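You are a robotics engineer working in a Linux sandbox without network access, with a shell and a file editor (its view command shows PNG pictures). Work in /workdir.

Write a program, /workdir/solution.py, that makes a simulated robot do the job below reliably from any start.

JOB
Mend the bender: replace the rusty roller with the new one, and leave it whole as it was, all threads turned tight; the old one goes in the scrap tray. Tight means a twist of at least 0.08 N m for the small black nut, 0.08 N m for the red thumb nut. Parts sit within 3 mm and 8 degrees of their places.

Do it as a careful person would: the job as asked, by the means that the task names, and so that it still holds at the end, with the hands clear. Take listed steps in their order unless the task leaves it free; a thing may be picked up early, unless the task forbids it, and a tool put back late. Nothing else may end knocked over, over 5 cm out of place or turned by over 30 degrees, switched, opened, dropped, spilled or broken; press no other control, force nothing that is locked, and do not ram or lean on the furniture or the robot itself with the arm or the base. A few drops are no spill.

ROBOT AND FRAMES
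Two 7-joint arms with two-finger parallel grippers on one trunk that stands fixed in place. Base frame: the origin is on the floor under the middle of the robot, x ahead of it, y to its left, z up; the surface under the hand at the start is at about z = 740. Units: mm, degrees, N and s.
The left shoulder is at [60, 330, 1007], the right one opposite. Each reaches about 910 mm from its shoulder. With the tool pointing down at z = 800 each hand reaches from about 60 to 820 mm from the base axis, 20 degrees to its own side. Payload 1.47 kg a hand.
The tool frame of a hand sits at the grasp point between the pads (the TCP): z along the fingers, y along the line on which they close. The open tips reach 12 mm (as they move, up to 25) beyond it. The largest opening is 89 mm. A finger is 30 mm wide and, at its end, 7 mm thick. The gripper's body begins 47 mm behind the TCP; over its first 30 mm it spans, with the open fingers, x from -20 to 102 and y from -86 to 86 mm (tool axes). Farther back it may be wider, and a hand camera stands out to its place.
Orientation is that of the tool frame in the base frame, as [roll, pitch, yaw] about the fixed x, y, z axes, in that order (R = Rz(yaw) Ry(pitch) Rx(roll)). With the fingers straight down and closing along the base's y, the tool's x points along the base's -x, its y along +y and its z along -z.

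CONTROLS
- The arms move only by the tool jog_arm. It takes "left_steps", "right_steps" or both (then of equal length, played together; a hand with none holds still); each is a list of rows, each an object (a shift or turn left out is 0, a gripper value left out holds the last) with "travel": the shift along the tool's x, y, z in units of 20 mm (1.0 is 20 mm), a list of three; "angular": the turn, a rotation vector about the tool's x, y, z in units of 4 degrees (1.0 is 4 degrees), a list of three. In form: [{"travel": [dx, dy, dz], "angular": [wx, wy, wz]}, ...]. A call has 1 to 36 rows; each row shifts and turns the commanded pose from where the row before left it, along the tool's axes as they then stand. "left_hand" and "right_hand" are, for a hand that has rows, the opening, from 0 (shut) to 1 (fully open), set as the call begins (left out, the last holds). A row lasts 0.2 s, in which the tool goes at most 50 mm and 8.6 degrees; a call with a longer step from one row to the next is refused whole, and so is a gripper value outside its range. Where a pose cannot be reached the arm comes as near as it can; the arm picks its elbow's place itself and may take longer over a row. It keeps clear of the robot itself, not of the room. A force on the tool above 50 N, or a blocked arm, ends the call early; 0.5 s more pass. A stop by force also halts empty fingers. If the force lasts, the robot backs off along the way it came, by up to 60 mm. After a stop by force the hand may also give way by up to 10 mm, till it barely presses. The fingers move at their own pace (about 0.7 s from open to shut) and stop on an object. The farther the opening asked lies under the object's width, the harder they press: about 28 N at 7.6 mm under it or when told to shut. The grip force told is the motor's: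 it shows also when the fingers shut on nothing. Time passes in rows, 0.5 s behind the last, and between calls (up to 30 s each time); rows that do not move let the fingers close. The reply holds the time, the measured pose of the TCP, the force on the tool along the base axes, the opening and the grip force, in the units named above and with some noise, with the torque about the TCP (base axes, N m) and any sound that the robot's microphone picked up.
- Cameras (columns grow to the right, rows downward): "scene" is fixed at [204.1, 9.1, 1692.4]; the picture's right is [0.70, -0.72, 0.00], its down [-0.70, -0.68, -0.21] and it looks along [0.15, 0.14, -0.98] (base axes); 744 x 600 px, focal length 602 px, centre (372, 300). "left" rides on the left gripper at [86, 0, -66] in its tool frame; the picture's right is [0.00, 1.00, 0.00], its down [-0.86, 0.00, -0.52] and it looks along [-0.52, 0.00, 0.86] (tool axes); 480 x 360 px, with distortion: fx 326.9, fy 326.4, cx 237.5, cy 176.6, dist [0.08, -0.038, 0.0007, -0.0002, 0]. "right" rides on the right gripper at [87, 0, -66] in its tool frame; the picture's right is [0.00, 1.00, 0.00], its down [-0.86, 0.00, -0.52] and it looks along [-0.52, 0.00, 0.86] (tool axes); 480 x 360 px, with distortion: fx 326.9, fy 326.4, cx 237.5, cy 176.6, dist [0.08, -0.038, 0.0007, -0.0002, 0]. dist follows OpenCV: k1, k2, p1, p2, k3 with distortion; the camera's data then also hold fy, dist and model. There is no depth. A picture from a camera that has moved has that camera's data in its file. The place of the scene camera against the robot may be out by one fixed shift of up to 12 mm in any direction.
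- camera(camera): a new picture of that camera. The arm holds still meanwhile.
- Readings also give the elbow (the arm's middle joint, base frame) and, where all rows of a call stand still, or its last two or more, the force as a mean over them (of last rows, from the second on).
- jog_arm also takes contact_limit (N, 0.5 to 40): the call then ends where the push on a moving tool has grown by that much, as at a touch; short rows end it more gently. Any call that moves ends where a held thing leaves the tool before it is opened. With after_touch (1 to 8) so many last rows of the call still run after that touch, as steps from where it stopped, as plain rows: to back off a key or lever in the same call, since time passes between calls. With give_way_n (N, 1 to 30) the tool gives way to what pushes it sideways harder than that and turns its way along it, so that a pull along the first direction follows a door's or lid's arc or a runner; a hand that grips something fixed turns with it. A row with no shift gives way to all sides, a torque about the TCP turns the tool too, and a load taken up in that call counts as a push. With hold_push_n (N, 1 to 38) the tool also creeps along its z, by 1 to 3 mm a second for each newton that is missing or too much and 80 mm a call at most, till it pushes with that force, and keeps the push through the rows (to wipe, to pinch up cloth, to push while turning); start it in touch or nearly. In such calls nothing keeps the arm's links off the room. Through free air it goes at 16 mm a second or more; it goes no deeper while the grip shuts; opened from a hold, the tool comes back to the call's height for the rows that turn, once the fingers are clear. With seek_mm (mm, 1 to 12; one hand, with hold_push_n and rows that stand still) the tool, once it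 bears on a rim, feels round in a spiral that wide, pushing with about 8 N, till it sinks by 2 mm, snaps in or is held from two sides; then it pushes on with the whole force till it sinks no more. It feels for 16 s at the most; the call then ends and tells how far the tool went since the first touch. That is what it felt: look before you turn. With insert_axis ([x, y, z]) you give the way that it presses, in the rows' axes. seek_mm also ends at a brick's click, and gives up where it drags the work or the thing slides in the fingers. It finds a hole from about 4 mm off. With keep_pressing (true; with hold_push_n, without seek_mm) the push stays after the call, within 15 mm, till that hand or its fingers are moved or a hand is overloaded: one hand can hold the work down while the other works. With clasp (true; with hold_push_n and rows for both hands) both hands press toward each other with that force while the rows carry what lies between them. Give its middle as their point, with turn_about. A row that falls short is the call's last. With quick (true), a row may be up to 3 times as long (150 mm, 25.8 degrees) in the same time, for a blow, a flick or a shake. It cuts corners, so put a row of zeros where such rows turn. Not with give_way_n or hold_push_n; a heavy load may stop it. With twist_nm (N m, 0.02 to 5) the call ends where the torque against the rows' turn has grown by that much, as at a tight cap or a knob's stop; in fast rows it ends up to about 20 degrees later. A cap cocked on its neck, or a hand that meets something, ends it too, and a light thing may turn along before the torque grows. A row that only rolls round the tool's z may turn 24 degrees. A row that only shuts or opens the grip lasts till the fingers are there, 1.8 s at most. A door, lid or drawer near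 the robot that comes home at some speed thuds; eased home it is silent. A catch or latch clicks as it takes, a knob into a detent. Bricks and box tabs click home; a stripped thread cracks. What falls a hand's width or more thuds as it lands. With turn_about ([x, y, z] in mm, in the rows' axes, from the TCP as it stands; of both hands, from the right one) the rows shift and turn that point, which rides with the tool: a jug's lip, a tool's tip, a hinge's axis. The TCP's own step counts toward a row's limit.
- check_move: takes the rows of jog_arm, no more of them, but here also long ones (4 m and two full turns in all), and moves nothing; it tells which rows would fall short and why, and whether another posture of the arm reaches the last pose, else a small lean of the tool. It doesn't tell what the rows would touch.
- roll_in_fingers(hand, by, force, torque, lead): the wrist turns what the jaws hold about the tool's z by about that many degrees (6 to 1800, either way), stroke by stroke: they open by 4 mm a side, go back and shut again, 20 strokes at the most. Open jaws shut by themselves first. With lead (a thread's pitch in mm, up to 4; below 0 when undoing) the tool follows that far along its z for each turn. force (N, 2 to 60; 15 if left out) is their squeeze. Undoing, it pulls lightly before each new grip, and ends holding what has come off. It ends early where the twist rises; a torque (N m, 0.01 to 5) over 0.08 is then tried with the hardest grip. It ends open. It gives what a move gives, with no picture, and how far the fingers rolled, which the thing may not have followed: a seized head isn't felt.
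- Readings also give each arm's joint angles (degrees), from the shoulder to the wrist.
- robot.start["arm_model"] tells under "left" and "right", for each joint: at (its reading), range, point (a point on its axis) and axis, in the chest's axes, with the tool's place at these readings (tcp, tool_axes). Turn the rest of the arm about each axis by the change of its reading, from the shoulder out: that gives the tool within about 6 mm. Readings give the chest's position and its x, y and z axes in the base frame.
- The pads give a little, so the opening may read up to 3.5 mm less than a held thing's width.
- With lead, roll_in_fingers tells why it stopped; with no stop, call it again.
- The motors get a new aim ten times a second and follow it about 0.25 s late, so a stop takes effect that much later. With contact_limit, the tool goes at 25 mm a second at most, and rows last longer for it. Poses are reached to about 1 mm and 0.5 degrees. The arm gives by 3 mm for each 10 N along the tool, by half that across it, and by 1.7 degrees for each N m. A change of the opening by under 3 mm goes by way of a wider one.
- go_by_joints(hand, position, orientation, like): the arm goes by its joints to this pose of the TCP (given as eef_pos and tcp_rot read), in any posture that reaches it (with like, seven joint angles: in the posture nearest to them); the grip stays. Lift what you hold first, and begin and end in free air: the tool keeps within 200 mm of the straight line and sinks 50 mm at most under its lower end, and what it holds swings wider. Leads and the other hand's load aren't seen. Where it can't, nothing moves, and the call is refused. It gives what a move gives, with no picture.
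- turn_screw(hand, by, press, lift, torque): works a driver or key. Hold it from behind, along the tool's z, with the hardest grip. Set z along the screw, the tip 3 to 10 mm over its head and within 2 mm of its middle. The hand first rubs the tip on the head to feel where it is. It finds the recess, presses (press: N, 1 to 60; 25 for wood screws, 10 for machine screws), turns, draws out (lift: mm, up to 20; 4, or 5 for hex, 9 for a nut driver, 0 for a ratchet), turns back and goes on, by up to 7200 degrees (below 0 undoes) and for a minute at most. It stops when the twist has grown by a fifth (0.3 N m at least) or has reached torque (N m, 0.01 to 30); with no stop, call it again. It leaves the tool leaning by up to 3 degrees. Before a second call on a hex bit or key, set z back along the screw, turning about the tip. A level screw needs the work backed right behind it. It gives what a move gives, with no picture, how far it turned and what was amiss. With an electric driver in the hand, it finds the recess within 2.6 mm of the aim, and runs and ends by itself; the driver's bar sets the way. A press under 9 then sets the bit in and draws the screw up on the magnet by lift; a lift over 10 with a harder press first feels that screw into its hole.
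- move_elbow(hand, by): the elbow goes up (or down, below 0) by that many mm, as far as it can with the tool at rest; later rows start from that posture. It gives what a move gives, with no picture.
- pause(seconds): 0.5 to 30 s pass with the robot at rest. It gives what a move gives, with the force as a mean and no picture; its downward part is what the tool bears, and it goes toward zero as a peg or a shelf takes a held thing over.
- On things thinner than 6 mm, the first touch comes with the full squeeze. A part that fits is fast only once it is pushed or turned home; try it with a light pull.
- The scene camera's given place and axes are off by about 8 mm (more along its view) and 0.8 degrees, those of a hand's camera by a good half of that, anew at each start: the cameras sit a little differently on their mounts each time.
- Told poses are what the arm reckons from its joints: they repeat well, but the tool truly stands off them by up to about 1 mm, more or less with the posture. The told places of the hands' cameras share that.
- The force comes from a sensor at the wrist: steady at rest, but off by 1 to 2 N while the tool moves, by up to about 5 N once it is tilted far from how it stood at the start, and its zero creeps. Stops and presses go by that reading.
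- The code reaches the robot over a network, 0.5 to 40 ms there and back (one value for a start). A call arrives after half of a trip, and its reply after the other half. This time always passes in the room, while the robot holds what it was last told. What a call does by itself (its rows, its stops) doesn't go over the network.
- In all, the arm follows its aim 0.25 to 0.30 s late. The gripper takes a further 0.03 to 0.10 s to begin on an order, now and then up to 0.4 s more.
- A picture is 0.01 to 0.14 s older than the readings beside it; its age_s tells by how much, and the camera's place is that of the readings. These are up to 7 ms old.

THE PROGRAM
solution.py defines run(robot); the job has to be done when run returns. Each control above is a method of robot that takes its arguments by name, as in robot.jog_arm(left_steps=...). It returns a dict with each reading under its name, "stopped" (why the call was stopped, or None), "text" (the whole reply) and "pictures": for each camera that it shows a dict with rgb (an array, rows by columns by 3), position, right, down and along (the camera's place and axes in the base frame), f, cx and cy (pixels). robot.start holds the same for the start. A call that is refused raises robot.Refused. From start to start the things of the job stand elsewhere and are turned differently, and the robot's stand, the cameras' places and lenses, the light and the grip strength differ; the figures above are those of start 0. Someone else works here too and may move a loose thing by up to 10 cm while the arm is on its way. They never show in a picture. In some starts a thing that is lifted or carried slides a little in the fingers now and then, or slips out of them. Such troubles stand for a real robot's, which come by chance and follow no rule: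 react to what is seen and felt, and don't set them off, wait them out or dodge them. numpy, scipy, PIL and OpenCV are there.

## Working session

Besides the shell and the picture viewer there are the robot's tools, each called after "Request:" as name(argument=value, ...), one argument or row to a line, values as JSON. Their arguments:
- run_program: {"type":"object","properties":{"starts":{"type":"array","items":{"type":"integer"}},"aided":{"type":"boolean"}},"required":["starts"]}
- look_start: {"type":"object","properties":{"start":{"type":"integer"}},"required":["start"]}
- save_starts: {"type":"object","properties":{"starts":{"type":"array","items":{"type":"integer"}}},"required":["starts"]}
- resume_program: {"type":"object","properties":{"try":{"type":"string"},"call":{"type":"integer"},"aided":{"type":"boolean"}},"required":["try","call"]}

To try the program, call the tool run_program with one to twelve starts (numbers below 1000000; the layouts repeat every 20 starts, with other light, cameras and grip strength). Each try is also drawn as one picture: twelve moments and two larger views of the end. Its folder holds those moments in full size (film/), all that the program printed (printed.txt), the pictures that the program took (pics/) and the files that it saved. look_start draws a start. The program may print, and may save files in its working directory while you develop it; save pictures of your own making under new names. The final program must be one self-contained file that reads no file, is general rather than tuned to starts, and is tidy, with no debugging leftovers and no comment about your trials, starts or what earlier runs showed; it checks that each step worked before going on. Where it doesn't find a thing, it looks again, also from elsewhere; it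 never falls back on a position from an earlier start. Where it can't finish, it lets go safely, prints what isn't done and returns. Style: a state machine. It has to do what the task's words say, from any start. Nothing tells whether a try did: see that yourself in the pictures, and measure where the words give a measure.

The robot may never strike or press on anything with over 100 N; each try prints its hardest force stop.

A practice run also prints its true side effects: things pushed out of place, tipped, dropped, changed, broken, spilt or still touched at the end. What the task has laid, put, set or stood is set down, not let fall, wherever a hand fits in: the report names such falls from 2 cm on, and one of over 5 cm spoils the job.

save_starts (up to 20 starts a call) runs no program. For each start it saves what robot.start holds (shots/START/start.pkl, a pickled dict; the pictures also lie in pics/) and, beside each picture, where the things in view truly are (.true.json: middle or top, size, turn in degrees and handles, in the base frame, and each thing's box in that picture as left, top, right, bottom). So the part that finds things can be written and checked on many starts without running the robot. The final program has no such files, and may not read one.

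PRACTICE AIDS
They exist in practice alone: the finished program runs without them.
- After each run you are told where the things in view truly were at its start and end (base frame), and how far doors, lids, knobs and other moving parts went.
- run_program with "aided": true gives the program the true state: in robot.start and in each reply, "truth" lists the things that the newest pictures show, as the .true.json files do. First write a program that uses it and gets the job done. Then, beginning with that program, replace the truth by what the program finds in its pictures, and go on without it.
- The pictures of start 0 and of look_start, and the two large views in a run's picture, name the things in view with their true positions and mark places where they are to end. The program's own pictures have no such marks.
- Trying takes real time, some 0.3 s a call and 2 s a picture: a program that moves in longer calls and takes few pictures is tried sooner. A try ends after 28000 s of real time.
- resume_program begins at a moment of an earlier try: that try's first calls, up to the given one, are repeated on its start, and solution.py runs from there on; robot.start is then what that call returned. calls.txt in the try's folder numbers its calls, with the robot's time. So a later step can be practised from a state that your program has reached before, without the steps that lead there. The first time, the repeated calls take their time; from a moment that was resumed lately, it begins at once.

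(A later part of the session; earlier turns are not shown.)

```bash
cd /workdir && cat src/a_head.py src/b_shapes.py src/c_view.py
```

```text
"""Mend the fret wire bender: swap the rusty roller for the new one and build it up again.

The right arm does the work and its hand camera does the looking; the left arm is parked.
Lengths are in mm, angles in degrees, poses are 4 x 4 matrices in the base frame.
"""
import itertools
import math
from dataclasses import dataclass

import cv2
import numpy as np
from scipy import ndimage
from scipy.spatial.transform import Rotation


# ---------------------------------------------------------------- geometry

def turn(axis, angle):
    return Rotation.from_euler(axis, angle, degrees=True).as_matrix()


def pose_of(place, rotation=np.eye(3)):
    pose = np.eye(4)
    pose[:3, :3], pose[:3, 3] = rotation, place
    return pose


def upright(x, y, z, yaw=0.0):
    return pose_of([x, y, z], turn('z', yaw))


def carry(pose, points):
    return np.asarray(points, float) @ pose[:3, :3].T + pose[:3, 3]


def nudged(pose, step):
    """The pose shifted by step[:3] and turned by step[3:], both in its own axes."""
    return pose @ pose_of(step[:3], Rotation.from_rotvec(step[3:], degrees=True).as_matrix())


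def shifted(pose, shift):
    return pose_of(pose[:3, 3] + shift, pose[:3, :3])


def raised(pose, rise):
    return shifted(pose, [0, 0, rise])


def yaw_of(pose):
    return math.degrees(math.atan2(pose[1, 0], pose[0, 0]))


def tilt_of(pose):
    return math.degrees(math.acos(np.clip(pose[2, 2], -1, 1)))


def wrap(angle, period=360.0):
    return (angle + period / 2) % period - period / 2


def heading(angle):
    return np.array([math.cos(math.radians(angle)), math.sin(math.radians(angle)), 0.0])


def hand_axes(yaw, lean=0.0):
    """Fingers down; at yaw 0 the camera is on the robot's side, and lean tips them towards it."""
    return turn('z', yaw) @ np.diag([-1.0, 1.0, -1.0]) @ turn('y', lean)


def gap(a, b):
    """Level distance between two points."""
    return math.hypot(a[0] - b[0], a[1] - b[1])


# ---------------------------------------------------------------- shapes

class Block:
    """An upright prism with rounded corners, open at the top if it has a wall.

    A hole only adds its rims to a shape's edges.
    """

    def __init__(self, half_x, half_y, corner, low, high, x=0.0, y=0.0, hole=False, wall=0.0):
        self.core = np.array([half_x - corner, half_y - corner])
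        self.middle, self.corner = np.array([x, y], float), corner
        self.low, self.high, self.hole, self.wall = low, high, hole, wall
        spacing = float(np.clip((half_x + half_y) / 12, 1.0, 4.0))
        count = max(2, round(math.pi / 2 * corner / spacing))
        points, normals = [], []
        for side, sign in enumerate([(1, 1), (-1, 1), (-1, -1), (1, -1)]):
            outward, along = heading(90 * side)[:2], heading(90 * side + 90)[:2]
            half = self.core[(side + 1) % 2]
            for at in np.linspace(-half, half, round(2 * half / spacing) + 2)[1:-1]:
                points.append(outward * (self.core[side % 2] + corner) + along * at)
                normals.append(outward)
            for angle in 90 * (side + (np.arange(count) + 0.5) / count):
                points.append(self.core * sign + corner * heading(angle)[:2])
                normals.append(heading(angle)[:2])
        self.outline, self.normals = np.array(points) + self.middle, np.array(normals)
        self.levels = np.linspace(low, high, max(1, round((high - low) / spacing)) + 2)[1:-1]

    def beside(self, points):
        """Signed distance of points from the block's outline, as seen from above."""
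        q = np.abs(points[..., :2] - self.middle) - self.core
        return np.linalg.norm(np.maximum(q, 0), axis=-1) + np.minimum(q.max(-1), 0) - self.corner

    def distance(self, points):
        """Signed distance of points from the block's skin."""
        side, below = self.beside(points), self.low - points[..., 2]
        solid = np.maximum(side, np.maximum(below, points[..., 2] - self.high))
        return np.maximum(solid, np.minimum(-side, -below) - self.wall) if self.wall else solid

    def lifted(self, rise):
        return Block(*(self.core + self.corner), self.corner, self.low + rise, self.high + rise, *self.middle, self.hole)

    def edges(self, eye):
        """Points on the rims and on the two contour lines seen from eye, with their tangents."""
        tangents = np.c_[-self.normals[:, 1], self.normals[:, 0], np.zeros(len(self.normals))]
        points = [np.c_[self.outline, np.full(len(self.outline), z)] for z in {self.low, self.high}]
        ways = [tangents] * len(points)
        facing = ((eye[:2] - self.outline) * self.normals).sum(1)
        for i in np.flatnonzero(facing * np.roll(facing, -1) < 0) if not self.hole else []:
            j = (i + 1) % len(facing)
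            share = facing[i] / (facing[i] - facing[j])
            at = self.outline[i] * (1 - share) + self.outline[j] * share
            points.append(np.c_[np.tile(at, (len(self.levels), 1)), self.levels])
            ways.append(np.tile([0.0, 0.0, 1.0], (len(self.levels), 1)))
        return np.vstack(points), np.vstack(ways)


def disc(radius, low, high, x=0.0, y=0.0, hole=False):
    return Block(radius, radius, radius, low, high, x, y, hole)


@dataclass(eq=False)
class Thing:
    """A thing of the job. Its own axes have their origin in its foot, on the axis of its hole."""
    name: str
    colour: str
    blocks: list
    period: float = 0.0        # it looks the same after a turn by this much; 0 if it is round
    width: float = 0.0         # between the pads
    hold: tuple = (0.0, 0.0)   # where the fingertips go: along its x, and over its foot
    seat: float = 0.0          # height of its foot over the table when it is home on the post
    place: str = 'lost'        # post, hand, loose, tray or lost
    pose: np.ndarray = None

    @property
    def body(self):
        return self.blocks, self.pose

    @property
    def height(self):
        return max(block.high for block in self.blocks)

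    @property
    def skin(self):
        """Points on its rims, in its own axes."""
        return np.vstack([np.c_[block.outline[::3], np.full(len(block.outline[::3]), z)]
                          for block in self.blocks if not block.hole for z in (block.low, block.high)])

    @property
    def middle(self):
        """The middle of its lowest block, in its own axes."""
        return np.r_[self.blocks[0].middle, self.blocks[0].high / 2]


PLATE_TOP = 20.0
POST_TOP = 79.0
THREAD_START, PITCH = 73.2, 1.0
TRAY_FLOOR = 4.0
GUIDES = [(22.95, -32.95), (22.95, 32.95)]
GUIDE_NUT_FOOT, GUIDE_NUT_TOP = 34.5, 43.3


def make_bender():
    blocks = [Block(52.6, 83.5, 3, 0, PLATE_TOP, 3.5)]
    for x, y in GUIDES:
        blocks += [disc(15.7, 20.3, 33.9, x, y), disc(7.6, GUIDE_NUT_FOOT, GUIDE_NUT_TOP, x, y),
                   disc(2.2, 42.8, 42.8, x, y, hole=True)]
    blocks += [disc(3.9, PLATE_TOP, 66), disc(2.7, 66, POST_TOP)]
    return Thing('bender', 'green', blocks, period=360)


def make_tray():
    return Thing('scrap tray', 'yellow', [Block(55, 55, 8, 0, 28, wall=3.5)], period=90)


def make_roller(name, colour):
    blocks = [disc(19.55, 0, 13.8), disc(11.85, 13.8, 26.2), Block(6.9, 6.9, 0.3, 26.2, 35.6),
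              disc(4.15, 0, 35.6, hole=True)]
    return Thing(name, colour, blocks, period=90, width=14.0, hold=(0, 28.0), seat=20.0)


def make_crank():
    blocks = [Block(48.3, 12.7, 12.6, 0, 10, 34.7), disc(8.8, 10, 38, 69.7),
              Block(7.45, 7.45, 0.3, 0, 10, hole=True)]
    return Thing('crank', 'pale', blocks, period=360, width=25.8, hold=(20, 2.0), seat=46.3)


def make_spacer():
    blocks = [disc(10.7, 0.4, 9.6), disc(4.25, 0.4, 9.6, hole=True)]
    return Thing('white spacer', 'pale', blocks, width=21.5, hold=(0, 2.5), seat=56.7)


def make_nut():
    blocks = [disc(13.4, 0, 12.8), disc(3.2, 0, 12.8, hole=True)]
    return Thing('red thumb nut', 'red', blocks, width=27.3, hold=(0, 2.5), seat=67.1)


# ---------------------------------------------------------------- seeing

SIGHT_STEPS = np.geomspace(0.8, 110.0, 26)
FINGER_HULLS = np.array([[[16, -0.5, 1], [16, 8, 1], [16, -0.5, -45], [16, 11, -45]],
                         [[16, 2, -16], [16, 15, -16], [20, 4, -70], [20, 32, -70]]])


def tip_reach(opening):
    """How far the fingertips stand beyond the TCP."""
    return float(np.interp(opening, [0, 20, 40, 60, 75, 89], [24.2, 25.0, 23.7, 20.8, 17.0, 11.8]))


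def hues(rgb):
    """Redness, blueness and lightness of a picture, on a scale of logarithms."""
    level = np.log(cv2.GaussianBlur(np.asarray(rgb, np.float32), (0, 0), 1) + 8)
    return np.stack([level[..., 0] - level[..., 1], level[..., 2] - level[..., 1], level.mean(-1)], -1)


def wood_hue(rgb):
    """The commonest warm hue in a picture from above the table."""
    pairs = hues(rgb)[..., :2].reshape(-1, 2)
    counts, reds, blues = np.histogram2d(*pairs.T, bins=40, range=[(0.05, 0.85), (-0.9, -0.1)])
    i, j = np.unravel_index(ndimage.gaussian_filter(counts, 1).argmax(), counts.shape)
    return np.array([reds[i:i + 2].mean(), blues[j:j + 2].mean()])


class View:
    """One picture of the hand camera. Its mount, a pose in the camera's axes, corrects the told place."""

    def __init__(self, picture, hand, opening, mount, wood):
        self.rgb = np.asarray(picture['rgb'], np.float32)
        self.smooth = cv2.GaussianBlur(self.rgb, (0, 0), 0.6)
        axes = np.c_[picture['right'], picture['down'], picture['along']]
        self.told = pose_of(picture['position'], Rotation.from_matrix(axes).as_matrix())
        self.focus = np.array([picture['f'], picture.get('fy', picture['f'])])
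        self.centre = np.array([picture['cx'], picture['cy']])
        self.lens = np.array(picture.get('dist', np.zeros(5)), float)
        self.hand, self.mount = hand, mount
        self.clear = np.zeros(self.rgb.shape[:2], np.uint8)
        self.clear[4:-4, 4:-4] = 1
        for side in (-1, 1):
            for hull in FINGER_HULLS:
                corners = (hull + [0, opening / 2, tip_reach(opening)]) * [1, side, 1]
                corners = self.project(carry(hand, np.vstack([corners, corners * [-1, 1, 1]])))
                cv2.fillConvexPoly(self.clear, cv2.convexHull(corners.round().astype(np.int32)), 0)
        self.masks = self.colours(wood)

    @property
    def camera(self):
        return self.told @ self.mount

    def project(self, points, camera=None):
        camera = self.camera if camera is None else camera
        local = (points - camera[:3, 3]) @ camera[:3, :3]
        x, y = np.moveaxis(np.clip(local[..., :2] / np.maximum(local[..., 2:], 1), -1.2, 1.2), -1, 0)
        k1, k2, p1, p2, k3 = self.lens
        rr = x * x + y * y
        bulge = 1 + rr * (k1 + rr * (k2 + rr * k3))
        u = x * bulge + 2 * p1 * x * y + p2 * (rr + 2 * x * x)
        v = y * bulge + 2 * p2 * x * y + p1 * (rr + 2 * y * y)
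        return np.stack([u, v], -1) * self.focus + self.centre

    def sample(self, image, pixels):
        pixels = np.asarray(pixels, np.float32)
        return cv2.remap(image, pixels[..., 0], pixels[..., 1], cv2.INTER_LINEAR,
                         borderMode=cv2.BORDER_REPLICATE)

    def colours(self, wood):
        """Masks by colour, judged against the hue of the table's wood."""
        redness, blueness, light = np.moveaxis(hues(self.rgb), -1, 0)
        redness, blueness = redness - wood[0], blueness - wood[1]
        woody = (redness > -0.12) & (redness < 0.16) & (blueness > -0.14) & (blueness < 0.1)
        light = light - np.median(light[woody] if woody.sum() > 500 else light)
        lit = light > -1.35
        masks = {'bare': woody & (light > -0.65),
                 'green': (redness < -0.27) & (blueness < 0.17) & (blueness > -0.3) & lit,
                 'yellow': blueness < -0.33,
                 'red': (redness > 0.33) & (blueness > 0.06),
                 'rust': (redness > 0.15) & (redness < 0.5) & (np.abs(blueness) < 0.14) & (light < -0.2),
                 'pale': (redness < 0.03) & (redness > -0.45) & (blueness > 0.13) & (blueness < 0.55) & lit}
        return {name: (mask * self.clear).astype(np.float32) for name, mask in masks.items()}

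    def shows(self, pixels):
        height, width = self.clear.shape
        u, v = np.moveaxis(pixels.round().astype(int), -1, 0)
        return self.clear[np.clip(v, 0, height - 1), np.clip(u, 0, width - 1)] > 0


def hidden(points, eye, bodies):
    """Which points the bodies, pairs of blocks and pose, hide from the eye."""
    sight = eye - points
    sight /= np.linalg.norm(sight, axis=1, keepdims=True)
    trail = points[:, None] + sight[:, None] * SIGHT_STEPS[:, None]
    covered = np.zeros(len(points), bool)
    for blocks, pose in bodies:
        local = carry(np.linalg.inv(pose), trail)
        for block in blocks:
            if not block.hole:
                covered |= (block.distance(local) < -0.25).any(1)
    return covered


def outline_in(view, blocks, pose, others=()):
    """The edge points of a body that a view shows: in the body's axes, as pixels, and their normals."""
    eye = view.camera[:3, 3]
    edges = [block.edges(carry(np.linalg.inv(pose), eye)) for block in blocks]
    local, ways = (np.vstack(part) for part in zip(*edges))
    points = carry(pose, local)
    pixels = view.project(points)
    along = view.project(carry(pose, local + 0.1 * ways)) - pixels
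    keep = view.shows(pixels)
    keep[keep] = ~hidden(points[keep], eye, [(blocks, pose), *others])
    along = along[keep] / np.maximum(np.linalg.norm(along[keep], axis=1, keepdims=True), 1e-9)
    return local[keep], pixels[keep], along[:, ::-1] * [1, -1]


def edges_near(view, pixels, normals, reach):
    """Along each normal, the offset in pixels of the best edge within reach, and its strength."""
    offsets = np.arange(-reach - 1, reach + 1.01, 0.5)
    across = pixels[:, None] + normals[:, None] * offsets[:, None]
    sideways = (normals[:, ::-1] * [1, -1])[:, None]
    profile = sum(view.sample(view.smooth, across + side * sideways) for side in (-1.2, 0, 1.2)) / 3
    slope = np.linalg.norm(profile[:, 2:] - profile[:, :-2], axis=2)
    slope *= 8 / np.sqrt(profile.mean((1, 2))[:, None] + 4)
    left, here, right = slope[:, :-2], slope[:, 1:-1], slope[:, 2:]
    offsets = offsets[2:-2]
    merit = np.sqrt(here) * ((here >= left) & (here > right)) / (1 + (offsets / reach) ** 2)
    rows, best = np.arange(len(pixels)), merit.argmax(1)
    a, b, c = left[rows, best], here[rows, best], right[rows, best]
    offset = offsets[best] + np.clip(0.25 * (c - a) / np.maximum(2 * b - a - c, 1e-6), -0.5, 0.5)
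    return offset, b * (merit[rows, best] > 0)
```

```bash
cd /workdir && cat src/d_fit.py src/e_hand.py src/f_bench.py
```

```text
MOUNT_SLACK = np.array([5.0, 5.0, 5.0, 0.4, 0.4, 0.4])
ARM_SLACK = 0.35
CLEAR_EDGE = 7.0


def fit(views, blocks, pose, slack, others=(), reaches=(4, 2.5, 1.5), calibrate=False):
    """Move a body till its outline lies on the edges in the views.

    slack tells how far it may plausibly be off along and about its own axes, 0 holding it fast.
    With calibrate the camera's mount is solved for too, and set in the views.
    Returns the pose and the share of the outline that lies on an edge.
    """
    count = len(views)
    spread = np.r_[slack, MOUNT_SLACK * calibrate, np.full(3 * count, ARM_SLACK * (count > 1))]
    free = np.flatnonzero(spread)
    state = np.zeros(len(spread))
    state[6:12] = np.r_[views[0].mount[:3, 3],
                        Rotation.from_matrix(views[0].mount[:3, :3]).as_rotvec(degrees=True)]

    def placed(state, index):
        return shifted(nudged(pose, state[:6]), state[12 + 3 * index:15 + 3 * index])

    def misses(state, index, local, targets, normals):
        camera = views[index].told @ nudged(np.eye(4), state[6:12])
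        pixels = views[index].project(carry(placed(state, index), local), camera)
        return ((pixels - targets) * normals).sum(1)

    hits = []
    for reach in reaches:
        matches = []
        for index, view in enumerate(views):
            local, pixels, normals = outline_in(view, blocks, placed(state, index), others)
            if len(local):
                offset, strength = edges_near(view, pixels, normals, reach)
                matches.append(((index, local, pixels + normals * offset[:, None], normals), strength))
        for _ in range(3):
            stiffness = np.diag(spread[free] ** -2.0)
            pull = -stiffness @ state[free]
            hits = []
            for match, strength in matches:
                miss = misses(state, *match)
                slopes = np.zeros((len(miss), len(free)))
                for column, entry in enumerate(free):
                    if entry < 12 or (entry - 12) // 3 == match[0]:
                        moved = state + 0.01 * (np.arange(len(state)) == entry)
                        slopes[:, column] = (misses(moved, *match) - miss) / 0.01
                weight = np.minimum(strength / 20, 1) ** 2 / (1 + (3 * miss / reach) ** 2)
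                stiffness += slopes.T @ (slopes * weight[:, None])
                pull -= slopes.T @ (miss * weight)
                hits.extend((np.abs(miss) < 0.8) & (strength > CLEAR_EDGE))
            state[free] += np.linalg.solve(stiffness, pull)
        if calibrate:
            for view in views:
                view.mount = nudged(np.eye(4), state[6:12])
    return nudged(pose, state[:6]), float(np.sum(hits)) / max(len(hits), 30)


def best_shift(view, pixels, normals, radius):
    """The shift in pixels that lays an outline best on the picture's edges, and how well it then lies."""
    if len(pixels) < 12:
        return np.zeros(2), 0.0
    every = max(1, len(pixels) // 160)
    pixels, normals = pixels[::every], normals[::every]
    steps = np.arange(-radius, radius + 1.0)
    shifts = np.stack(np.meshgrid(steps, steps), -1).reshape(-1, 2)
    at = pixels + shifts[:, None]
    before, after = view.sample(view.smooth, at - normals), view.sample(view.smooth, at + normals)
    slope = np.linalg.norm(after - before, axis=2) * 8 / np.sqrt((before + after).mean(2) / 2 + 4)
    merit = (slope / (slope + 25)).mean(1)
    return shifts[merit.argmax()], float(merit.max())


def slide_onto_edges(view, blocks, pose, leeway, others=()):
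    """Slide a body sideways, by up to leeway, to where it fits best. Returns the pose and its merit."""
    local, pixels, normals = outline_in(view, blocks, pose, others)
    if len(local) < 12:
        return pose, 0.0
    middle = carry(pose, local.mean(0))
    scale = (view.project(middle + np.eye(3)[:2]) - view.project(middle)).T
    radius = int(np.clip(leeway * np.linalg.norm(scale, 2), 1, 22))
    shift, merit = best_shift(view, pixels, normals, radius)
    return shifted(pose, np.r_[np.linalg.lstsq(scale, shift, rcond=None)[0], 0]), merit


def calibrated(views, blocks, pose, others):
    """Fit a body and the camera's mount to views from several sides, starting from a rough pose."""
    slid = [slide_onto_edges(view, blocks, pose, 14, others)[0] for view in views]
    system = np.vstack([np.c_[np.eye(2), -view.camera[:2, :2]] for view in views])
    shifts = np.linalg.lstsq(system, np.concatenate([(each - pose)[:2, 3] for each in slid]), rcond=None)[0]
    for view in views:
        view.mount = nudged(view.mount, [*shifts[2:], 0, 0, 0, 0])
    return fit(views, blocks, shifted(pose, [*shifts[:2], 0]), [5, 5, 0, 0, 0, 3], others,
               (8, 6, 4, 3, 2, 1.5), calibrate=True)


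def colour_share(view, colour, thing, pose, others=()):
    """How much of the top of a thing's lowest block shows in that colour."""
    block = thing.blocks[0]
    ring = block.outline - block.normals * min(3.0, block.corner / 3 + 2)
    points = carry(pose, np.c_[ring, np.full(len(ring), block.high)])
    pixels = view.project(points)
    keep = view.shows(pixels) & ~hidden(points, view.camera[:3, 3], others)
    if keep.sum() < 6:
        return 0.0
    return float(view.sample(view.masks[colour], pixels[keep][None]).mean())


def settle(view, thing, pose, leeway, turns=(0,), others=(), slack=None):
    """Fit a thing that stands near pose, trying the given turns about its middle. Returns pose and score."""
    if slack is None:
        slack = [3, 3, 0, 0, 0, 4 if thing.period else 0]

    def spun(pose, angle):
        return pose @ upright(*thing.middle, angle) @ pose_of(-thing.middle)

    if thing.period == 90 and len(thing.blocks) > 1:
        pose, _ = slide_onto_edges(view, thing.blocks[:2] + thing.blocks[3:], pose, leeway, others)
        pose, _ = fit([view], thing.blocks[:2] + thing.blocks[3:], pose, [3, 3, 0, 0, 0, 0],
                      [(thing.blocks[2:3], pose), *others], (2.5, 1.5))
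        options = [spun(pose, angle) for angle in range(-45, 45, 3)]
        pose = max(options, key=lambda option: best_shift(
            view, *outline_in(view, thing.blocks[2:3], option, others)[1:], 0)[1])
    else:
        options = [slide_onto_edges(view, thing.blocks, spun(pose, angle), leeway, others) for angle in turns]
        pose = max(options, key=lambda option: option[1])[0]
    pose, share = fit([view], thing.blocks, pose, slack, others, (2.5, 1.5, 1.5))
    return pose, share * min(1.0, colour_share(view, thing.colour, thing, pose, others) / 0.6)


class Ground:
    """A level square of the room as a grid, onto which pictures are laid."""

    def __init__(self, middle, half, cell):
        steps = np.arange(-half, half + cell / 2, cell)
        self.points = np.stack(np.meshgrid(middle[0] + steps, middle[1] + steps, indexing='ij'), -1)
        self.cell = cell

    def lay(self, view, level, image):
        pixels = view.project(np.dstack([self.points, np.full(self.points.shape[:2], level)]))
        return view.sample(image, pixels) * view.shows(pixels)

    def at(self, grid, points):
        index = np.round((np.asarray(points)[..., :2] - self.points[0, 0]) / self.cell).astype(int)
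        index = np.clip(index, 0, len(grid) - 1)
        return grid[index[..., 0], index[..., 1]]

    def distance_to(self, mask):
        return ndimage.distance_transform_edt(~mask) * self.cell if mask.any() else np.full(mask.shape, 1e3)

    def large_patches(self, mask, size):
        """The convex hulls of those patches of a mask that are longer than size."""
        hulls = np.zeros(mask.shape, np.uint8)
        for contour in cv2.findContours(mask.astype(np.uint8), cv2.RETR_EXTERNAL, cv2.CHAIN_APPROX_SIMPLE)[0]:
            sides = np.array(cv2.minAreaRect(contour)[1]) * self.cell
            if sides.max() > size and sides.min() > size / 3:
                cv2.fillConvexPoly(hulls, cv2.convexHull(contour), 1)
        return hulls > 0


def likely_places(view, thing, level, near, within, count=5):
    """Upright poses at which a patch of the thing's colour and size shows, the likeliest first."""
    block = thing.blocks[0]
    size = block.core.max() + block.corner
    ground = Ground(near, within + size + 10, max(1.5, size / 20, within / 200))
    patch = ground.lay(view, level + block.high, view.masks[thing.colour])
    steps = np.arange(-math.ceil(1.5 * size / ground.cell + 8), 0) * ground.cell
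    steps = np.r_[steps, 0, -steps[::-1]]
    around = np.stack(np.meshgrid(steps, steps, [block.high / 2], indexing='ij'), -1)[:, :, 0]
    yaws = np.arange(0, 180, 10) if block.core.max() > 0 else [0]
    merits = []
    for yaw in yaws:
        beyond = block.beside(around @ turn('z', yaw) + np.r_[block.middle, 0])
        inner, outer = beyond < 0, (beyond > 4) & (beyond < 12)
        merits.append(cv2.filter2D(patch, -1, inner / inner.sum() - outer / outer.sum(),
                                   borderType=cv2.BORDER_CONSTANT))
    merit, which = np.max(merits, 0), np.argmax(merits, 0)
    merit[np.linalg.norm(ground.points - near[:2], axis=2) > within] = 0
    poses = []
    while len(poses) < count and merit.max() > 0.22:
        cell = np.unravel_index(merit.argmax(), merit.shape)
        at = ground.points[cell]
        poses.append(upright(*at, level, yaws[which[cell]]) @ pose_of(np.r_[-block.middle, 0]))
        merit[np.linalg.norm(ground.points - at, axis=2) < size] = 0
    return poses


def sightings(view, thing, level, near, within, others=()):
    """Poses of a thing standing at that level, with their scores, the best first."""
    turns = [0]
    if thing.blocks[0].core.max() > 0:
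        turns = [side + angle for side in range(0, int(thing.period), 180) for angle in (-6, -3, 0, 3, 6)]
    found = [settle(view, thing, pose, 7, turns, others)
             for pose in likely_places(view, thing, level, near, within)]
    return sorted(found, key=lambda sighting: -sighting[1])



# ---------------------------------------------------------------- moving

FULL_OPENING = 88.8
ROW_TURN = 7.5
WRIST_MIDDLE, WRIST_RANGE = -162.0, 148.0
CAMERA_PLACE, CAMERA_WAY = np.array([86.0, 0.0, -66.0]), np.array([-0.5165, 0.0, 0.8562])
CAMERA_DOWN = 31.0


class Setback(Exception):
    """A step did not work; the job goes on from what is then seen and felt."""


def stance_of(pose, yaw_near):
    """A hand's pose as x, y, z, a yaw near the given one, and its swing away from straight down."""
    down = pose[:3, 2]
    axis = np.cross([0, 0, -1], down)
    swing = axis * math.atan2(np.linalg.norm(axis), -down[2]) / max(np.linalg.norm(axis), 1e-9)
    level = Rotation.from_rotvec(-swing).as_matrix() @ pose[:3, :3]
    yaw = yaw_near + wrap(yaw_of(level) + 180 - yaw_near)
    return np.r_[pose[:3, 3], yaw, np.degrees(level.T @ swing)[:2]]


def pose_at(stance):
    return nudged(pose_of(stance[:3], hand_axes(stance[3])), [0, 0, 0, *stance[4:], 0])


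def between(start, end, shift, angle):
    """Poses from one stance to another, at most shift and angle apart, the first left out."""
    count = max(np.linalg.norm((end - start)[:3]) / shift, np.linalg.norm((end - start)[3:]) / angle)
    return [pose_at(stance) for stance in np.linspace(start, end, max(1, math.ceil(count)) + 1)[1:]]


def rows_along(poses):
    steps = [np.linalg.inv(before) @ after for before, after in zip(poses, poses[1:])]
    return [{'travel': (step[:3, 3] / 20).tolist(),
             'angular': (Rotation.from_matrix(step[:3, :3]).as_rotvec(degrees=True) / 4).tolist()}
            for step in steps]


def camera_aimed_at(point, distance, yaw, lean=0.0):
    axes = hand_axes(yaw, lean)
    return pose_of(point - axes @ (CAMERA_PLACE + distance * CAMERA_WAY), axes)


def hand_skin(opening):
    """Points on the fingers and on the gripper's body, in the tool's axes."""
    tip, points = tip_reach(opening), []
    for half, inner, outer, back in [(15, 0, 7, 0), (15, 0, 8, 8), (16, 1, 14, 18), (16, 2, 16, 36),
                                     (20, 4, 32, 62)]:
        points += [(x, side * (opening / 2 + y), tip - back)
                   for x in np.linspace(-half, half, 7) for y in (inner, outer) for side in (-1, 1)]
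    half = max(opening / 2 + 42, 55)
    points += [(x, y, -47) for x in np.linspace(-20, 102, 7) for y in np.linspace(-half, half, 7)]
    points += [(*(60 * heading(angle)[:2]), -110) for angle in range(0, 360, 30)]
    return np.array(points)


class Hand:
    """One arm with its gripper. It keeps the last readings and the pose it was last sent to."""

    def __init__(self, robot, side):
        self.robot, self.side = robot, side
        self.reply = robot.start
        self.model = robot.start['arm_model'][side]
        self.shoulder = np.add(robot.start['chest position'], self.model['point'][0])
        self.aim = self.pose

    def read(self, name):
        return self.reply[f'{self.side}_{name}']

    @property
    def pose(self):
        return pose_of(self.read('eef_pos'), Rotation.from_euler('xyz', self.read('tcp_rot'), degrees=True).as_matrix())

    @property
    def opening(self):
        return self.read('opening')

    @property
    def stance(self):
        return stance_of(self.aim, self.bearing(self.aim[:3, 3]) + WRIST_MIDDLE - self.read('joint angles')[6])

    def bearing(self, point):
        return math.degrees(math.atan2(point[1] - self.shoulder[1], point[0] - self.shoulder[0]))

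    def stance_for(self, pose):
        return stance_of(pose, self.bearing(pose[:3, 3]) + WRIST_MIDDLE)

    def wrist_allows(self, pose):
        return abs(self.stance_for(pose)[3] - self.bearing(pose[:3, 3]) - WRIST_MIDDLE) < WRIST_RANGE

    def reaches(self, pose, spare=12.0):
        """Whether the arm gets to a pose, with some reach to spare."""
        farther = shifted(pose, spare * heading(self.bearing(pose[:3, 3])))
        rows = rows_along([self.aim, *between(self.stance, self.stance_for(farther), 150, 40)])
        return self.wrist_allows(pose) and 'short' not in self.robot.check_move(**{f'{self.side}_steps': rows})['text']

    def holds(self, part):
        return self.read('finger_force') > 5 and -3.5 < self.opening - part.width < 2.5

    def use(self, control, **arguments):
        """Call one of the controls that move the arm by themselves. Returns why it stopped, or ''."""
        self.reply = getattr(self.robot, control)(hand=self.side, **arguments)
        self.aim = self.pose
        return self.reply['stopped'] or ''

    def jog(self, rows, opening=None, **options):
        if opening is not None:
            options[f'{self.side}_hand'] = min(opening / FULL_OPENING, 1.0)
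        self.reply = self.robot.jog_arm(**{f'{self.side}_steps': rows}, **options)
        return self.reply['stopped'] or ''

    def grip(self, opening):
        self.jog([{}], opening)

    def move(self, goal, shift=40.0, angle=ROW_TURN, rest=0, **options):
        """Go straight to a pose or a stance, in rows of that size. Returns why it stopped short, or ''."""
        end = self.stance_for(goal) if goal.ndim == 2 else goal
        poses = between(self.stance, end, shift, angle)
        rows = rows_along([self.aim, *poses]) + [{}] * rest
        for first in range(0, len(rows), 36):
            stopped = self.jog(rows[first:first + 36], **options)
            if stopped:
                self.aim = self.pose
                return stopped
        miss = self.pose[:3, 3] - end[:3]
        if {'give_way_n', 'hold_push_n'} & set(options):
            self.aim = self.pose
        elif np.linalg.norm(miss) > 4 or np.abs(self.pose - poses[-1])[:3, :3].max() > 0.06:
            self.aim = self.pose
            return 'the arm fell short'
        else:
            self.aim = shifted(poses[-1], 0.3 * miss)
        return ''

    def go(self, goal, **options):
        """A move that is meant to meet nothing."""
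        stopped = self.move(goal, **options)
        if stopped:
            raise Setback(stopped.split(';')[0])

    def pose_with(self, joints):
        """The pose of the tool at these joint angles."""
        pose = pose_of(self.reply['chest position'], np.transpose(self.reply['chest axes']))
        for axis, point, angle in zip(self.model['axis'], self.model['point'], joints - self.model['at']):
            rotation = Rotation.from_rotvec(np.multiply(axis, angle), degrees=True).as_matrix()
            pose = pose @ pose_of(point - rotation @ point, rotation)
        return pose @ pose_of(self.model['tcp'], np.transpose(self.model['tool_axes']))

    def go_by_joints(self, joints):
        pose = self.pose_with(joints)
        self.use('go_by_joints', position=pose[:3, 3].tolist(), like=joints.tolist(),
                 orientation=Rotation.from_matrix(pose[:3, :3]).as_euler('xyz', degrees=True).tolist())


# ---------------------------------------------------------------- the bench

TABLE_LEVEL = 740.0
LEAFLET_RISE = 2.76
LEAFLET_HEIGHT = 265.0


class Bench:
    """What is known of the table and of the things on it."""

    def __init__(self):
        self.level = TABLE_LEVEL
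        self.bender, self.tray = make_bender(), make_tray()
        self.rusty, self.new = make_roller('rusty roller', 'rust'), make_roller('new roller', 'pale')
        self.crank, self.spacer, self.nut = make_crank(), make_spacer(), make_nut()
        self.things = [self.bender, self.tray, self.rusty, self.new, self.crank, self.spacer, self.nut]
        self.goal = [self.new, self.crank, self.spacer, self.nut]
        self.stack = []
        self.crank_yaw = 0.0
        self.ground = Ground((500, 0), 640, 4.0)
        self.bare = np.zeros(self.ground.points.shape[:2], bool)
        self.to_leaflet = np.full(self.bare.shape, 1e3)

    @property
    def post(self):
        return self.bender.pose[:3, 3]

    def on_post(self, part, yaw, height=None):
        return upright(*self.post[:2], self.level + (part.seat if height is None else height), yaw)

    def is_low(self, part):
        return part.pose[2, 3] - self.level - part.seat < 3.5 or part is self.nut

    def is_home(self, part):
        return self.is_low(part) and (not part.period or abs(wrap(yaw_of(part.pose) - self.crank_yaw, part.period)) < 6)

    def lose(self, part):
        part.place = 'lost'
        self.stack = [other for other in self.stack if other is not part]

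    def is_over(self, thing, point):
        return thing.place != 'lost' and thing.blocks[0].beside(carry(np.linalg.inv(thing.pose), point)) < 0

    def level_at(self, point):
        """The height of what a loose part rests on there."""
        return self.level + max(PLATE_TOP * self.is_over(self.bender, point), TRAY_FLOOR * self.is_over(self.tray, point))

    def move_bender(self, pose):
        for part in self.stack:
            part.pose = shifted(part.pose, pose[:3, 3] - self.post)
        self.bender.pose = pose

    def bodies(self, *but):
        return [thing.body for thing in self.things if thing.place != 'lost' and thing not in but]

    def notice_moves(self, view):
        """A loose thing is lost when bare wood shows in its place."""
        for thing in self.things:
            if thing.place == 'loose' and colour_share(view, 'bare', thing, thing.pose, self.bodies(thing)) > 0.7:
                thing.place = 'lost'

    def sightings(self, view, thing):
        """Poses, with their scores, at which a thing seems to stand on the table, in the tray or on the plate."""
        areas = [(self.level, view.camera[:3, 3], 330), (self.level + PLATE_TOP, self.post, 100)]
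        for level, near, within in areas[:1] if thing is self.tray else areas:
            for pose, score in sightings(view, thing, level, near, within, self.bodies()):
                middle = carry(pose, thing.middle)
                rise = self.level_at(middle) - level
                if abs(rise) < 6 and self.clearance(middle[None], self.tray) > 3:
                    yield raised(pose, rise), score

    def chart(self, views):
        """Note where the views show bare wood, and where the leaflet stands."""
        bare, pale = (np.max([self.ground.lay(view, self.level, view.masks[colour]) for view in views], 0) > 0.5
                      for colour in ('bare', 'pale'))
        self.bare = ndimage.binary_opening(ndimage.binary_closing(bare))
        behind = self.ground.points[..., 0] > self.post[0] + 70
        leaflet = self.ground.large_patches(ndimage.binary_closing(pale & behind & ~self.bare, iterations=2), 200)
        self.to_leaflet = np.where(leaflet, -np.cumsum(leaflet, 0) * self.ground.cell,
                                   self.ground.distance_to(leaflet))

    def clearance(self, points, *but):
        """How near points come to the leaflet and to the known things."""
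        height = points[..., 2] - self.level
        nearest = np.maximum(self.ground.at(self.to_leaflet, points) + height / LEAFLET_RISE,
                             height - LEAFLET_HEIGHT).min()
        for blocks, pose in self.bodies(*but):
            local = carry(np.linalg.inv(pose), points)
            nearest = min(nearest, *(block.distance(local).min() for block in blocks if not block.hole))
        return nearest

    def shows_bare(self, view, pose, part):
        """Whether a view shows nothing but wood where a part is to stand."""
        points = self.ground.points.reshape(-1, 2)
        points = np.c_[points, np.full(len(points), self.level)]
        points = points[np.linalg.norm(points - pose[:3, 3], axis=1) < 120]
        points = points[part.blocks[0].beside(carry(np.linalg.inv(pose), points)) < 12]
        pixels = view.project(points)
        keep = view.shows(pixels) & ~hidden(points, view.camera[:3, 3], self.bodies())
        return keep.sum() < 10 or view.sample(view.masks['bare'], pixels[keep][None]).mean() > 0.6

    def strike_out(self, points):
        for point in points:
            self.bare &= np.linalg.norm(self.ground.points - point[:2], axis=2) > 15

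    def free_places(self, part, shoulder):
        """Poses on bare wood where a part can wait: near the bender, well in reach and far from the edge first."""
        room = self.ground.distance_to(~self.bare)
        inland = self.ground.distance_to(~self.ground.large_patches(self.bare, 300))
        away = np.linalg.norm(self.ground.points - self.post[:2], axis=2)
        stretch = np.linalg.norm(self.ground.points - shoulder[:2], axis=2)
        cost = away - np.minimum(room, 60) + 1.5 * np.maximum(120 - inland, 0) + np.maximum(stretch - 620, 0)
        cost[(room < 36) | (away > 300)] = np.inf
        cells = sorted(zip(*np.nonzero(np.isfinite(cost[::3, ::3]))), key=lambda cell: cost[::3, ::3][cell])
        for cell in cells:
            for yaw in self.crank_yaw + np.array([0, 45, -45, 90]):
                pose = upright(*self.ground.points[::3, ::3][cell], self.level, yaw) @ upright(-part.hold[0], 0, 0)
                if self.ground.at(room, carry(pose, part.skin)).min() > 15:
                    yield pose
```

```bash
cd /workdir && sed -n 1,340p src/g_job.py
```

```text
# ---------------------------------------------------------------- the job

SURE = 0.35             # least score of a thing in a close view
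OVERVIEW = 510.0        # height of the camera over the table for a wide view
CRUISE = 46.0           # least height over the table at which the hand or its load goes sideways
OVER_POST = 92.0        # height over the table at which a part goes to and from the post
PLAY = 14.0             # how much wider than a part the fingers open
GUIDE_NUT_WIDTH = 15.5
GUIDE_TWIST, NUT_TWIST = 0.11, 0.2
PECKS = [np.zeros(3)] + [radius * heading(angle) for radius, step in [(0.9, 60), (1.8, 45)]
                         for angle in range(0, 360, step)]
MOST_SETBACKS, MOST_VAIN_SEARCHES, MOST_STEPS = 20, 3, 150


class Job:
    """The state machine. Each state is a method that returns the next state."""

    def __init__(self, robot):
        self.robot = robot
        self.left, self.hand = Hand(robot, 'left'), Hand(robot, 'right')
        self.bench = Bench()
        self.mount, self.wood = np.eye(4), None
        self.overview = []
        self.part = None                    # the thing that the next state works on
        self.held, self.grasp = None, None  # the part in the fingers, and its pose in the tool's axes
        self.good_grasp = False
        self.misses = []                    # closing lines of the grips that have just failed
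        self.nut_level = None               # height of the shut fingers on the tight thumb nut
        self.guides_tight = self.nut_tight = False
        self.setbacks = self.vain_searches = 0

    def run(self):
        state = self.park_left_arm
        for _ in range(MOST_STEPS):
            try:
                state = state()
            except (Setback, self.robot.Refused) as setback:
                print(f'{state.__name__}: {setback}')
                self.setbacks += 1
                state = self.recover if self.setbacks < MOST_SETBACKS else self.give_up
            if state is None:
                return
        self.give_up()

    # ------------------------------------------------------------ looking

    def look(self):
        picture = self.robot.camera(camera='right')['pictures']['right']
        if self.wood is None:
            self.wood = wood_hue(picture['rgb'])
        if self.held:
            self.held.pose = self.hand.pose @ self.grasp
        view = View(picture, self.hand.pose, self.hand.opening, self.mount, self.wood)
        self.bench.notice_moves(view)
        return view

    def look_from(self, pose):
        self.travel(pose)
        return self.look()

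    def look_down_at(self, x, y, height=OVERVIEW):
        point = np.array([x, y, self.bench.level])
        return self.look_from(self.choose(camera_aimed_at(point, height, yaw, CAMERA_DOWN)
                                          for yaw in (-180, self.hand.bearing(point) - 180, -90)))

    def look_at_post(self):
        """A view from where the hand is. It also tells anew where the bender stands against the arm."""
        view, bender = self.look(), self.bench.bender
        pose, share = fit([view], bender.blocks, bender.pose, [1.5, 1.5, 0, 0, 0, 0.3], self.bench.bodies(bender))
        if share > SURE:
            self.bench.move_bender(pose)
        return view

    def seen_on_post(self, view, part, heights, turns=range(-12, 13, 4)):
        """The pose and score of a part on the post, near one of these heights and turns from its last pose."""
        bench, others = self.bench, self.bench.bodies(part)
        options = [bench.on_post(part, yaw_of(part.pose) + angle, height)
                   for angle in (turns if part.period else [0]) for height in heights]
        pose = max(options, key=lambda option: best_shift(
            view, *outline_in(view, part.blocks, option, others)[1:], 1)[1])
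        sag = 4 * (part is bench.crank)
        pose, share = fit([view], part.blocks, pose, [0.4, 0.4, 1, 0, sag, 3 * bool(part.period)], others)
        return pose, share * min(1.0, colour_share(view, part.colour, part, pose, others) / 0.6)

    def sees_on_post(self, view, part):
        """Whether a part shows on the post about where it was; its pose is brought up to date."""
        bench = self.bench
        pose, score = self.seen_on_post(view, part, [part.pose[2, 3] - bench.level])
        if score > SURE:
            height = pose[2, 3] - bench.level
            part.pose = bench.on_post(part, yaw_of(pose), height if height > part.seat + 2 else part.seat)
            if part is bench.crank and bench.is_low(part):
                bench.stack[0].pose = bench.on_post(bench.stack[0], yaw_of(pose))
        return score > SURE

    def seen_in_hand(self, view):
        """The pose in the tool's axes of the held part, and its score."""
        part = self.held
        pose, _ = slide_onto_edges(view, part.blocks, view.hand @ self.grasp, 5)
        pose, share = fit([view], part.blocks, pose, [2, 2, 0, 0, 0, 0], reaches=(2.5, 1.5, 1.5))
        return np.linalg.inv(view.hand) @ pose, share

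    def sees(self, view, thing, near=None):
        """Whether a loose thing shows near a pose, or where it was; its pose is brought up to date."""
        turns = range(-12, 13, 4) if thing.period else [0]
        pose, score = settle(view, thing, thing.pose if near is None else near, 12, turns, self.bench.bodies(thing))
        if score > SURE:
            thing.pose = pose
        return score > SURE

    # ------------------------------------------------------------ getting about

    def skin(self, opening=None):
        skin = hand_skin(self.hand.opening if opening is None else opening)
        return np.vstack([skin, carry(self.grasp, self.held.skin)]) if self.held else skin

    def choose(self, poses, opening=None, margin=8.0, but=()):
        """The first of some poses of the hand that is in reach and clear, or else the clearest."""
        skin, tight = self.skin(opening), []
        for pose in filter(self.hand.wrist_allows, poses):
            clearance = self.bench.clearance(carry(pose, skin), self.held, *but)
            if clearance < margin:
                tight.append((clearance, pose))
            elif self.hand.reaches(pose):
                return pose
        for clearance, pose in sorted(tight, key=lambda option: -option[0]):
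            if clearance > -6 and self.hand.reaches(pose):
                return pose
        raise Setback('no clear pose of the hand is in reach')

    def travel(self, goal, opening=None):
        """Go up, across and down to a pose, as low as the things on the way allow."""
        hand, bench = self.hand, self.bench
        start, end = hand.stance, hand.stance_for(goal)
        skin = self.skin(max(hand.opening, opening or 0))
        depth = max(stance[2] - carry(pose_at(stance), skin)[:, 2].min() for stance in (start, end))

        def ways():
            for height in np.arange(CRUISE, 400, 8):
                first, last = (np.r_[stance[:2], max(stance[2], bench.level + depth + height), stance[3:]]
                               for stance in (start, end))
                yield [first, last]
                yield [first, np.r_[first[:3], last[3:]], last]
                yield [first, np.r_[last[:3], first[3:]], last]

        def is_clear(way):
            poses = [pose for a, b in zip(way, way[1:]) for pose in between(a, b, 10, 8)]
            return bench.clearance(np.array([carry(pose, skin) for pose in poses]), self.held) > 10

        near = gap(start, end) < 6 and np.abs(start - end)[3:].max() < 10
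        way = [] if near else next(filter(is_clear, ways()), None)
        if way is None:
            raise Setback('no clear way')
        shift = 20 if self.held else 40
        for stance in way:
            if np.abs(stance - hand.stance).max() > 1 and np.abs(stance - end).max() > 1:
                hand.go(stance, shift=shift)
        hand.go(end, shift=shift, rest=2, opening=opening)
        if self.held and not hand.holds(self.held):
            raise Setback(f'the {self.held.name} has left the fingers')

    def grip_of(self, part, pose, lean=0.0):
        """The pose of the hand that holds a part which stands at that pose."""
        tips = carry(pose, [part.hold[0], 0, part.hold[1] + 10 * math.tan(math.radians(abs(lean)))])
        axes = hand_axes(yaw_of(pose), lean)
        return pose_of(tips - axes[:, 2] * tip_reach(part.width), axes)

    def grips_of(self, part):
        """The ways to take a part where it is, the best first."""
        turns = np.arange(0, 360, part.period or 30)
        turns = sorted(turns + (yaw_of(part.pose) if part.period else self.bench.crank_yaw),
                       key=lambda yaw: abs(wrap(yaw - self.bench.crank_yaw)))
        grips = [self.grip_of(part, upright(*part.pose[:3, 3], yaw)) for yaw in turns]
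        grips += [nudged(grips[0], [0, 0, 0, 0, 0, 180])]
        return sorted(grips, key=lambda grip: sum(abs(grip[:3, 1] @ miss) > 0.8 for miss in self.misses))

    def close_on(self, part, grip):
        """Go down round a part, shut the fingers, and learn how it sits in them."""
        hand = self.hand
        self.misses.append(grip[:3, 1])
        hand.go(grip, shift=4, contact_limit=5)
        hand.grip(0)
        if not hand.holds(part):
            hand.grip(part.width + PLAY)
            raise Setback(f'the fingers did not close on the {part.name}')
        self.misses.clear()
        yaw = yaw_of(hand.pose) + 180
        if part.period == 360:
            yaw += 180 * round(wrap(yaw_of(part.pose) - yaw) / 180)
        self.held, self.grasp = part, np.linalg.inv(hand.pose) @ upright(*part.pose[:3, 3], yaw)
        self.grasp[1, 3] = 0
        grasp, share = self.seen_in_hand(self.look())
        self.good_grasp = share > SURE
        if self.good_grasp:
            self.grasp = grasp

    def let_go(self, place):
        part, hand = self.held, self.hand
        part.place, part.pose = place, hand.pose @ self.grasp
        self.held = None
        hand.grip(part.width + PLAY)

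    def touch_down(self, grip):
        """Lower the held part till it bears on something. Returns by how much that was above the grip."""
        hand = self.hand
        hand.move(raised(grip, -5), shift=1.6, contact_limit=2.5)
        if not hand.holds(self.held):
            raise Setback(f'the {self.held.name} has left the fingers')
        return hand.pose[2, 3] - grip[2, 3]

    def leave(self, place):
        """Let go of a part that has touched down, and look at it from above."""
        part, hand = self.held, self.hand
        self.let_go(place)
        part.pose = upright(*part.pose[:2, 3], self.bench.level_at(part.pose[:3, 3]), yaw_of(part.pose))
        hand.go(raised(hand.aim, 40), shift=15, rest=2)
        part.place = place if self.sees(self.look(), part) else 'lost'

    def twist(self, angle, torque):
        """Turn a gripped nut clockwise, by that angle at most. Returns whether it stood against the torque."""
        hand = self.hand
        stopped = hand.move(hand.stance - [0, 0, 0, angle, 0, 0], angle=angle / 30,
                            twist_nm=torque - min(hand.read('moment')[2], 0))
        pads_slip = not stopped and hand.read('moment')[2] > torque / 2
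        return 'torque' in stopped or pads_slip

    # ------------------------------------------------------------ states: getting ready

    def park_left_arm(self):
        left = self.left
        if left.read('elbow')[2] < left.shoulder[2] + 235:
            left.use('move_elbow', by=300)
        joints = np.array(left.read('joint angles'))
        parked = np.array([joints[0], 0, 12 - joints[0], 70, 0, 35, joints[6]])
        try:
            left.go_by_joints(parked)
        except self.robot.Refused:
            left.go_by_joints((joints + parked) / 2)
            left.go_by_joints(parked)
        if gap(left.pose[:3, 3], left.pose_with(parked)[:3, 3]) > 30:
            raise Setback('the left arm is not out of the way')
        return self.find_bender

    def find_bender(self):
        bench, bender = self.bench, self.bench.bender
        self.hand.go(raised(self.hand.aim, bench.level + 400 - self.hand.aim[2, 3]), opening=FULL_OPENING)
        for x, y in [(440, 0), (440, 200), (600, 0), (440, -200), (600, 200), (600, -200)]:
            found = sightings(self.look_down_at(x, y), bender, bench.level, np.array([x, y]), 350)
            if found and found[0][1] > 0.3:
                bender.place, bender.pose = 'table', found[0][0]
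                bench.stack = [bench.rusty, bench.crank, bench.spacer, bench.nut]
                bench.crank_yaw = yaw_of(bender.pose) - 90
                for part in bench.stack:
                    part.place, part.pose = 'post', bench.on_post(part, bench.crank_yaw)
                return self.survey
        raise Setback('the bender is not to be seen')

    def survey(self):
        x, y = self.bench.post[:2]
        self.overview = [self.look_down_at(x + ahead, y + aside) for ahead, aside in [(20, 180), (130, 0), (20, -150)]]
        self.bench.chart(self.overview)
        return self.measure_bender

    def measure_bender(self):
        """Place the bender exactly, and with it the table's level and the camera on its mount."""
        bench, bender, hand = self.bench, self.bench.bender, self.hand
        views = []
        for x, y, distance, yaw in [(0, 30, 200, -235), (-15, -20, 250, -170), (0, 20, 200, -10),
                                    (20, 0, 270, -70), (0, -10, 180, -90)]:
            pose = camera_aimed_at(bench.post + [x, y, 45], distance, yaw)
            views.append(self.look_from(self.choose(raised(pose, rise) for rise in (0, 30, 60))))
        blocks = bender.blocks + [block.lifted(bench.nut.seat) for block in bench.nut.blocks]
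        others = bench.bodies(bender, bench.nut)
        pose, share = calibrated(views, blocks, bender.pose, others)
        if share < 0.45:
            raise Setback('the views of the bender do not agree')
        bench.move_bender(pose)
        self.nut_level = self.feel_nut()
        bench.level = self.nut_level - tip_reach(0) - bench.nut.seat - bench.nut.height
        pose, _ = fit(views, blocks, raised(pose, bench.level - pose[2, 3]), [3, 3, 0, 0, 0, 1], others,
                      (3, 2, 1.5), calibrate=True)
        bench.move_bender(pose)
        self.mount = views[0].mount
        for view in self.overview:
            view.mount = self.mount
        bench.chart(self.overview)
        pose, score = self.seen_on_post(views[-2], bench.crank, [bench.crank.seat])
        if score > SURE:
            bench.crank.pose, bench.crank_yaw = pose, yaw_of(pose)
        hand.grip(FULL_OPENING)
        return self.decide

    def feel_nut(self):
        """The height of the hand when its shut fingers rest on the thumb nut."""
        bench, hand = self.bench, self.hand
        top = bench.post + [0, 0, bench.nut.seat + bench.nut.height + tip_reach(0)]
        touch = pose_of(top, hand_axes(-90))
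        self.travel(raised(touch, 16), opening=0)
        if not hand.move(raised(touch, -8), shift=1.2, contact_limit=2):
            raise Setback('the thumb nut is not to be felt')
        level = hand.pose[2, 3]
        hand.go(raised(touch, 20))
        return level

    # ------------------------------------------------------------ states: what next

    def wanted(self):
        """The part that is to go on the post next, if it is time for one."""
        bench = self.bench
        ready = self.guides_tight and bench.rusty.place == 'tray' and self.stack_is_right()
        return bench.goal[len(bench.stack)] if ready and len(bench.stack) < len(bench.goal) else None

    def stack_is_right(self):
        stack = self.bench.stack
        return stack == self.bench.goal[:len(stack)] and all(map(self.bench.is_home, stack))

    def decide(self):
        bench = self.bench
        if self.held is bench.rusty and bench.tray.place != 'lost':
            return self.scrap
        if self.held:
            return self.put_on if self.held is self.wanted() and self.good_grasp else self.put_aside
        self.hand.use('move_elbow', by=200)
        self.part = next((thing for thing in bench.things if thing.place == 'lost'), None)
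        if self.part:
            return self.search
        if not self.stack_is_right():
            self.part = bench.stack[-1]
            return self.unscrew if self.part is bench.nut else self.take
        if bench.rusty.place != 'tray':
            self.part = bench.rusty
            return self.take
        if not self.guides_tight:
            return self.tighten_guides
        self.part = self.wanted()
        if self.part:
            return self.take
        return self.inspect if self.nut_tight else self.screw_on
```

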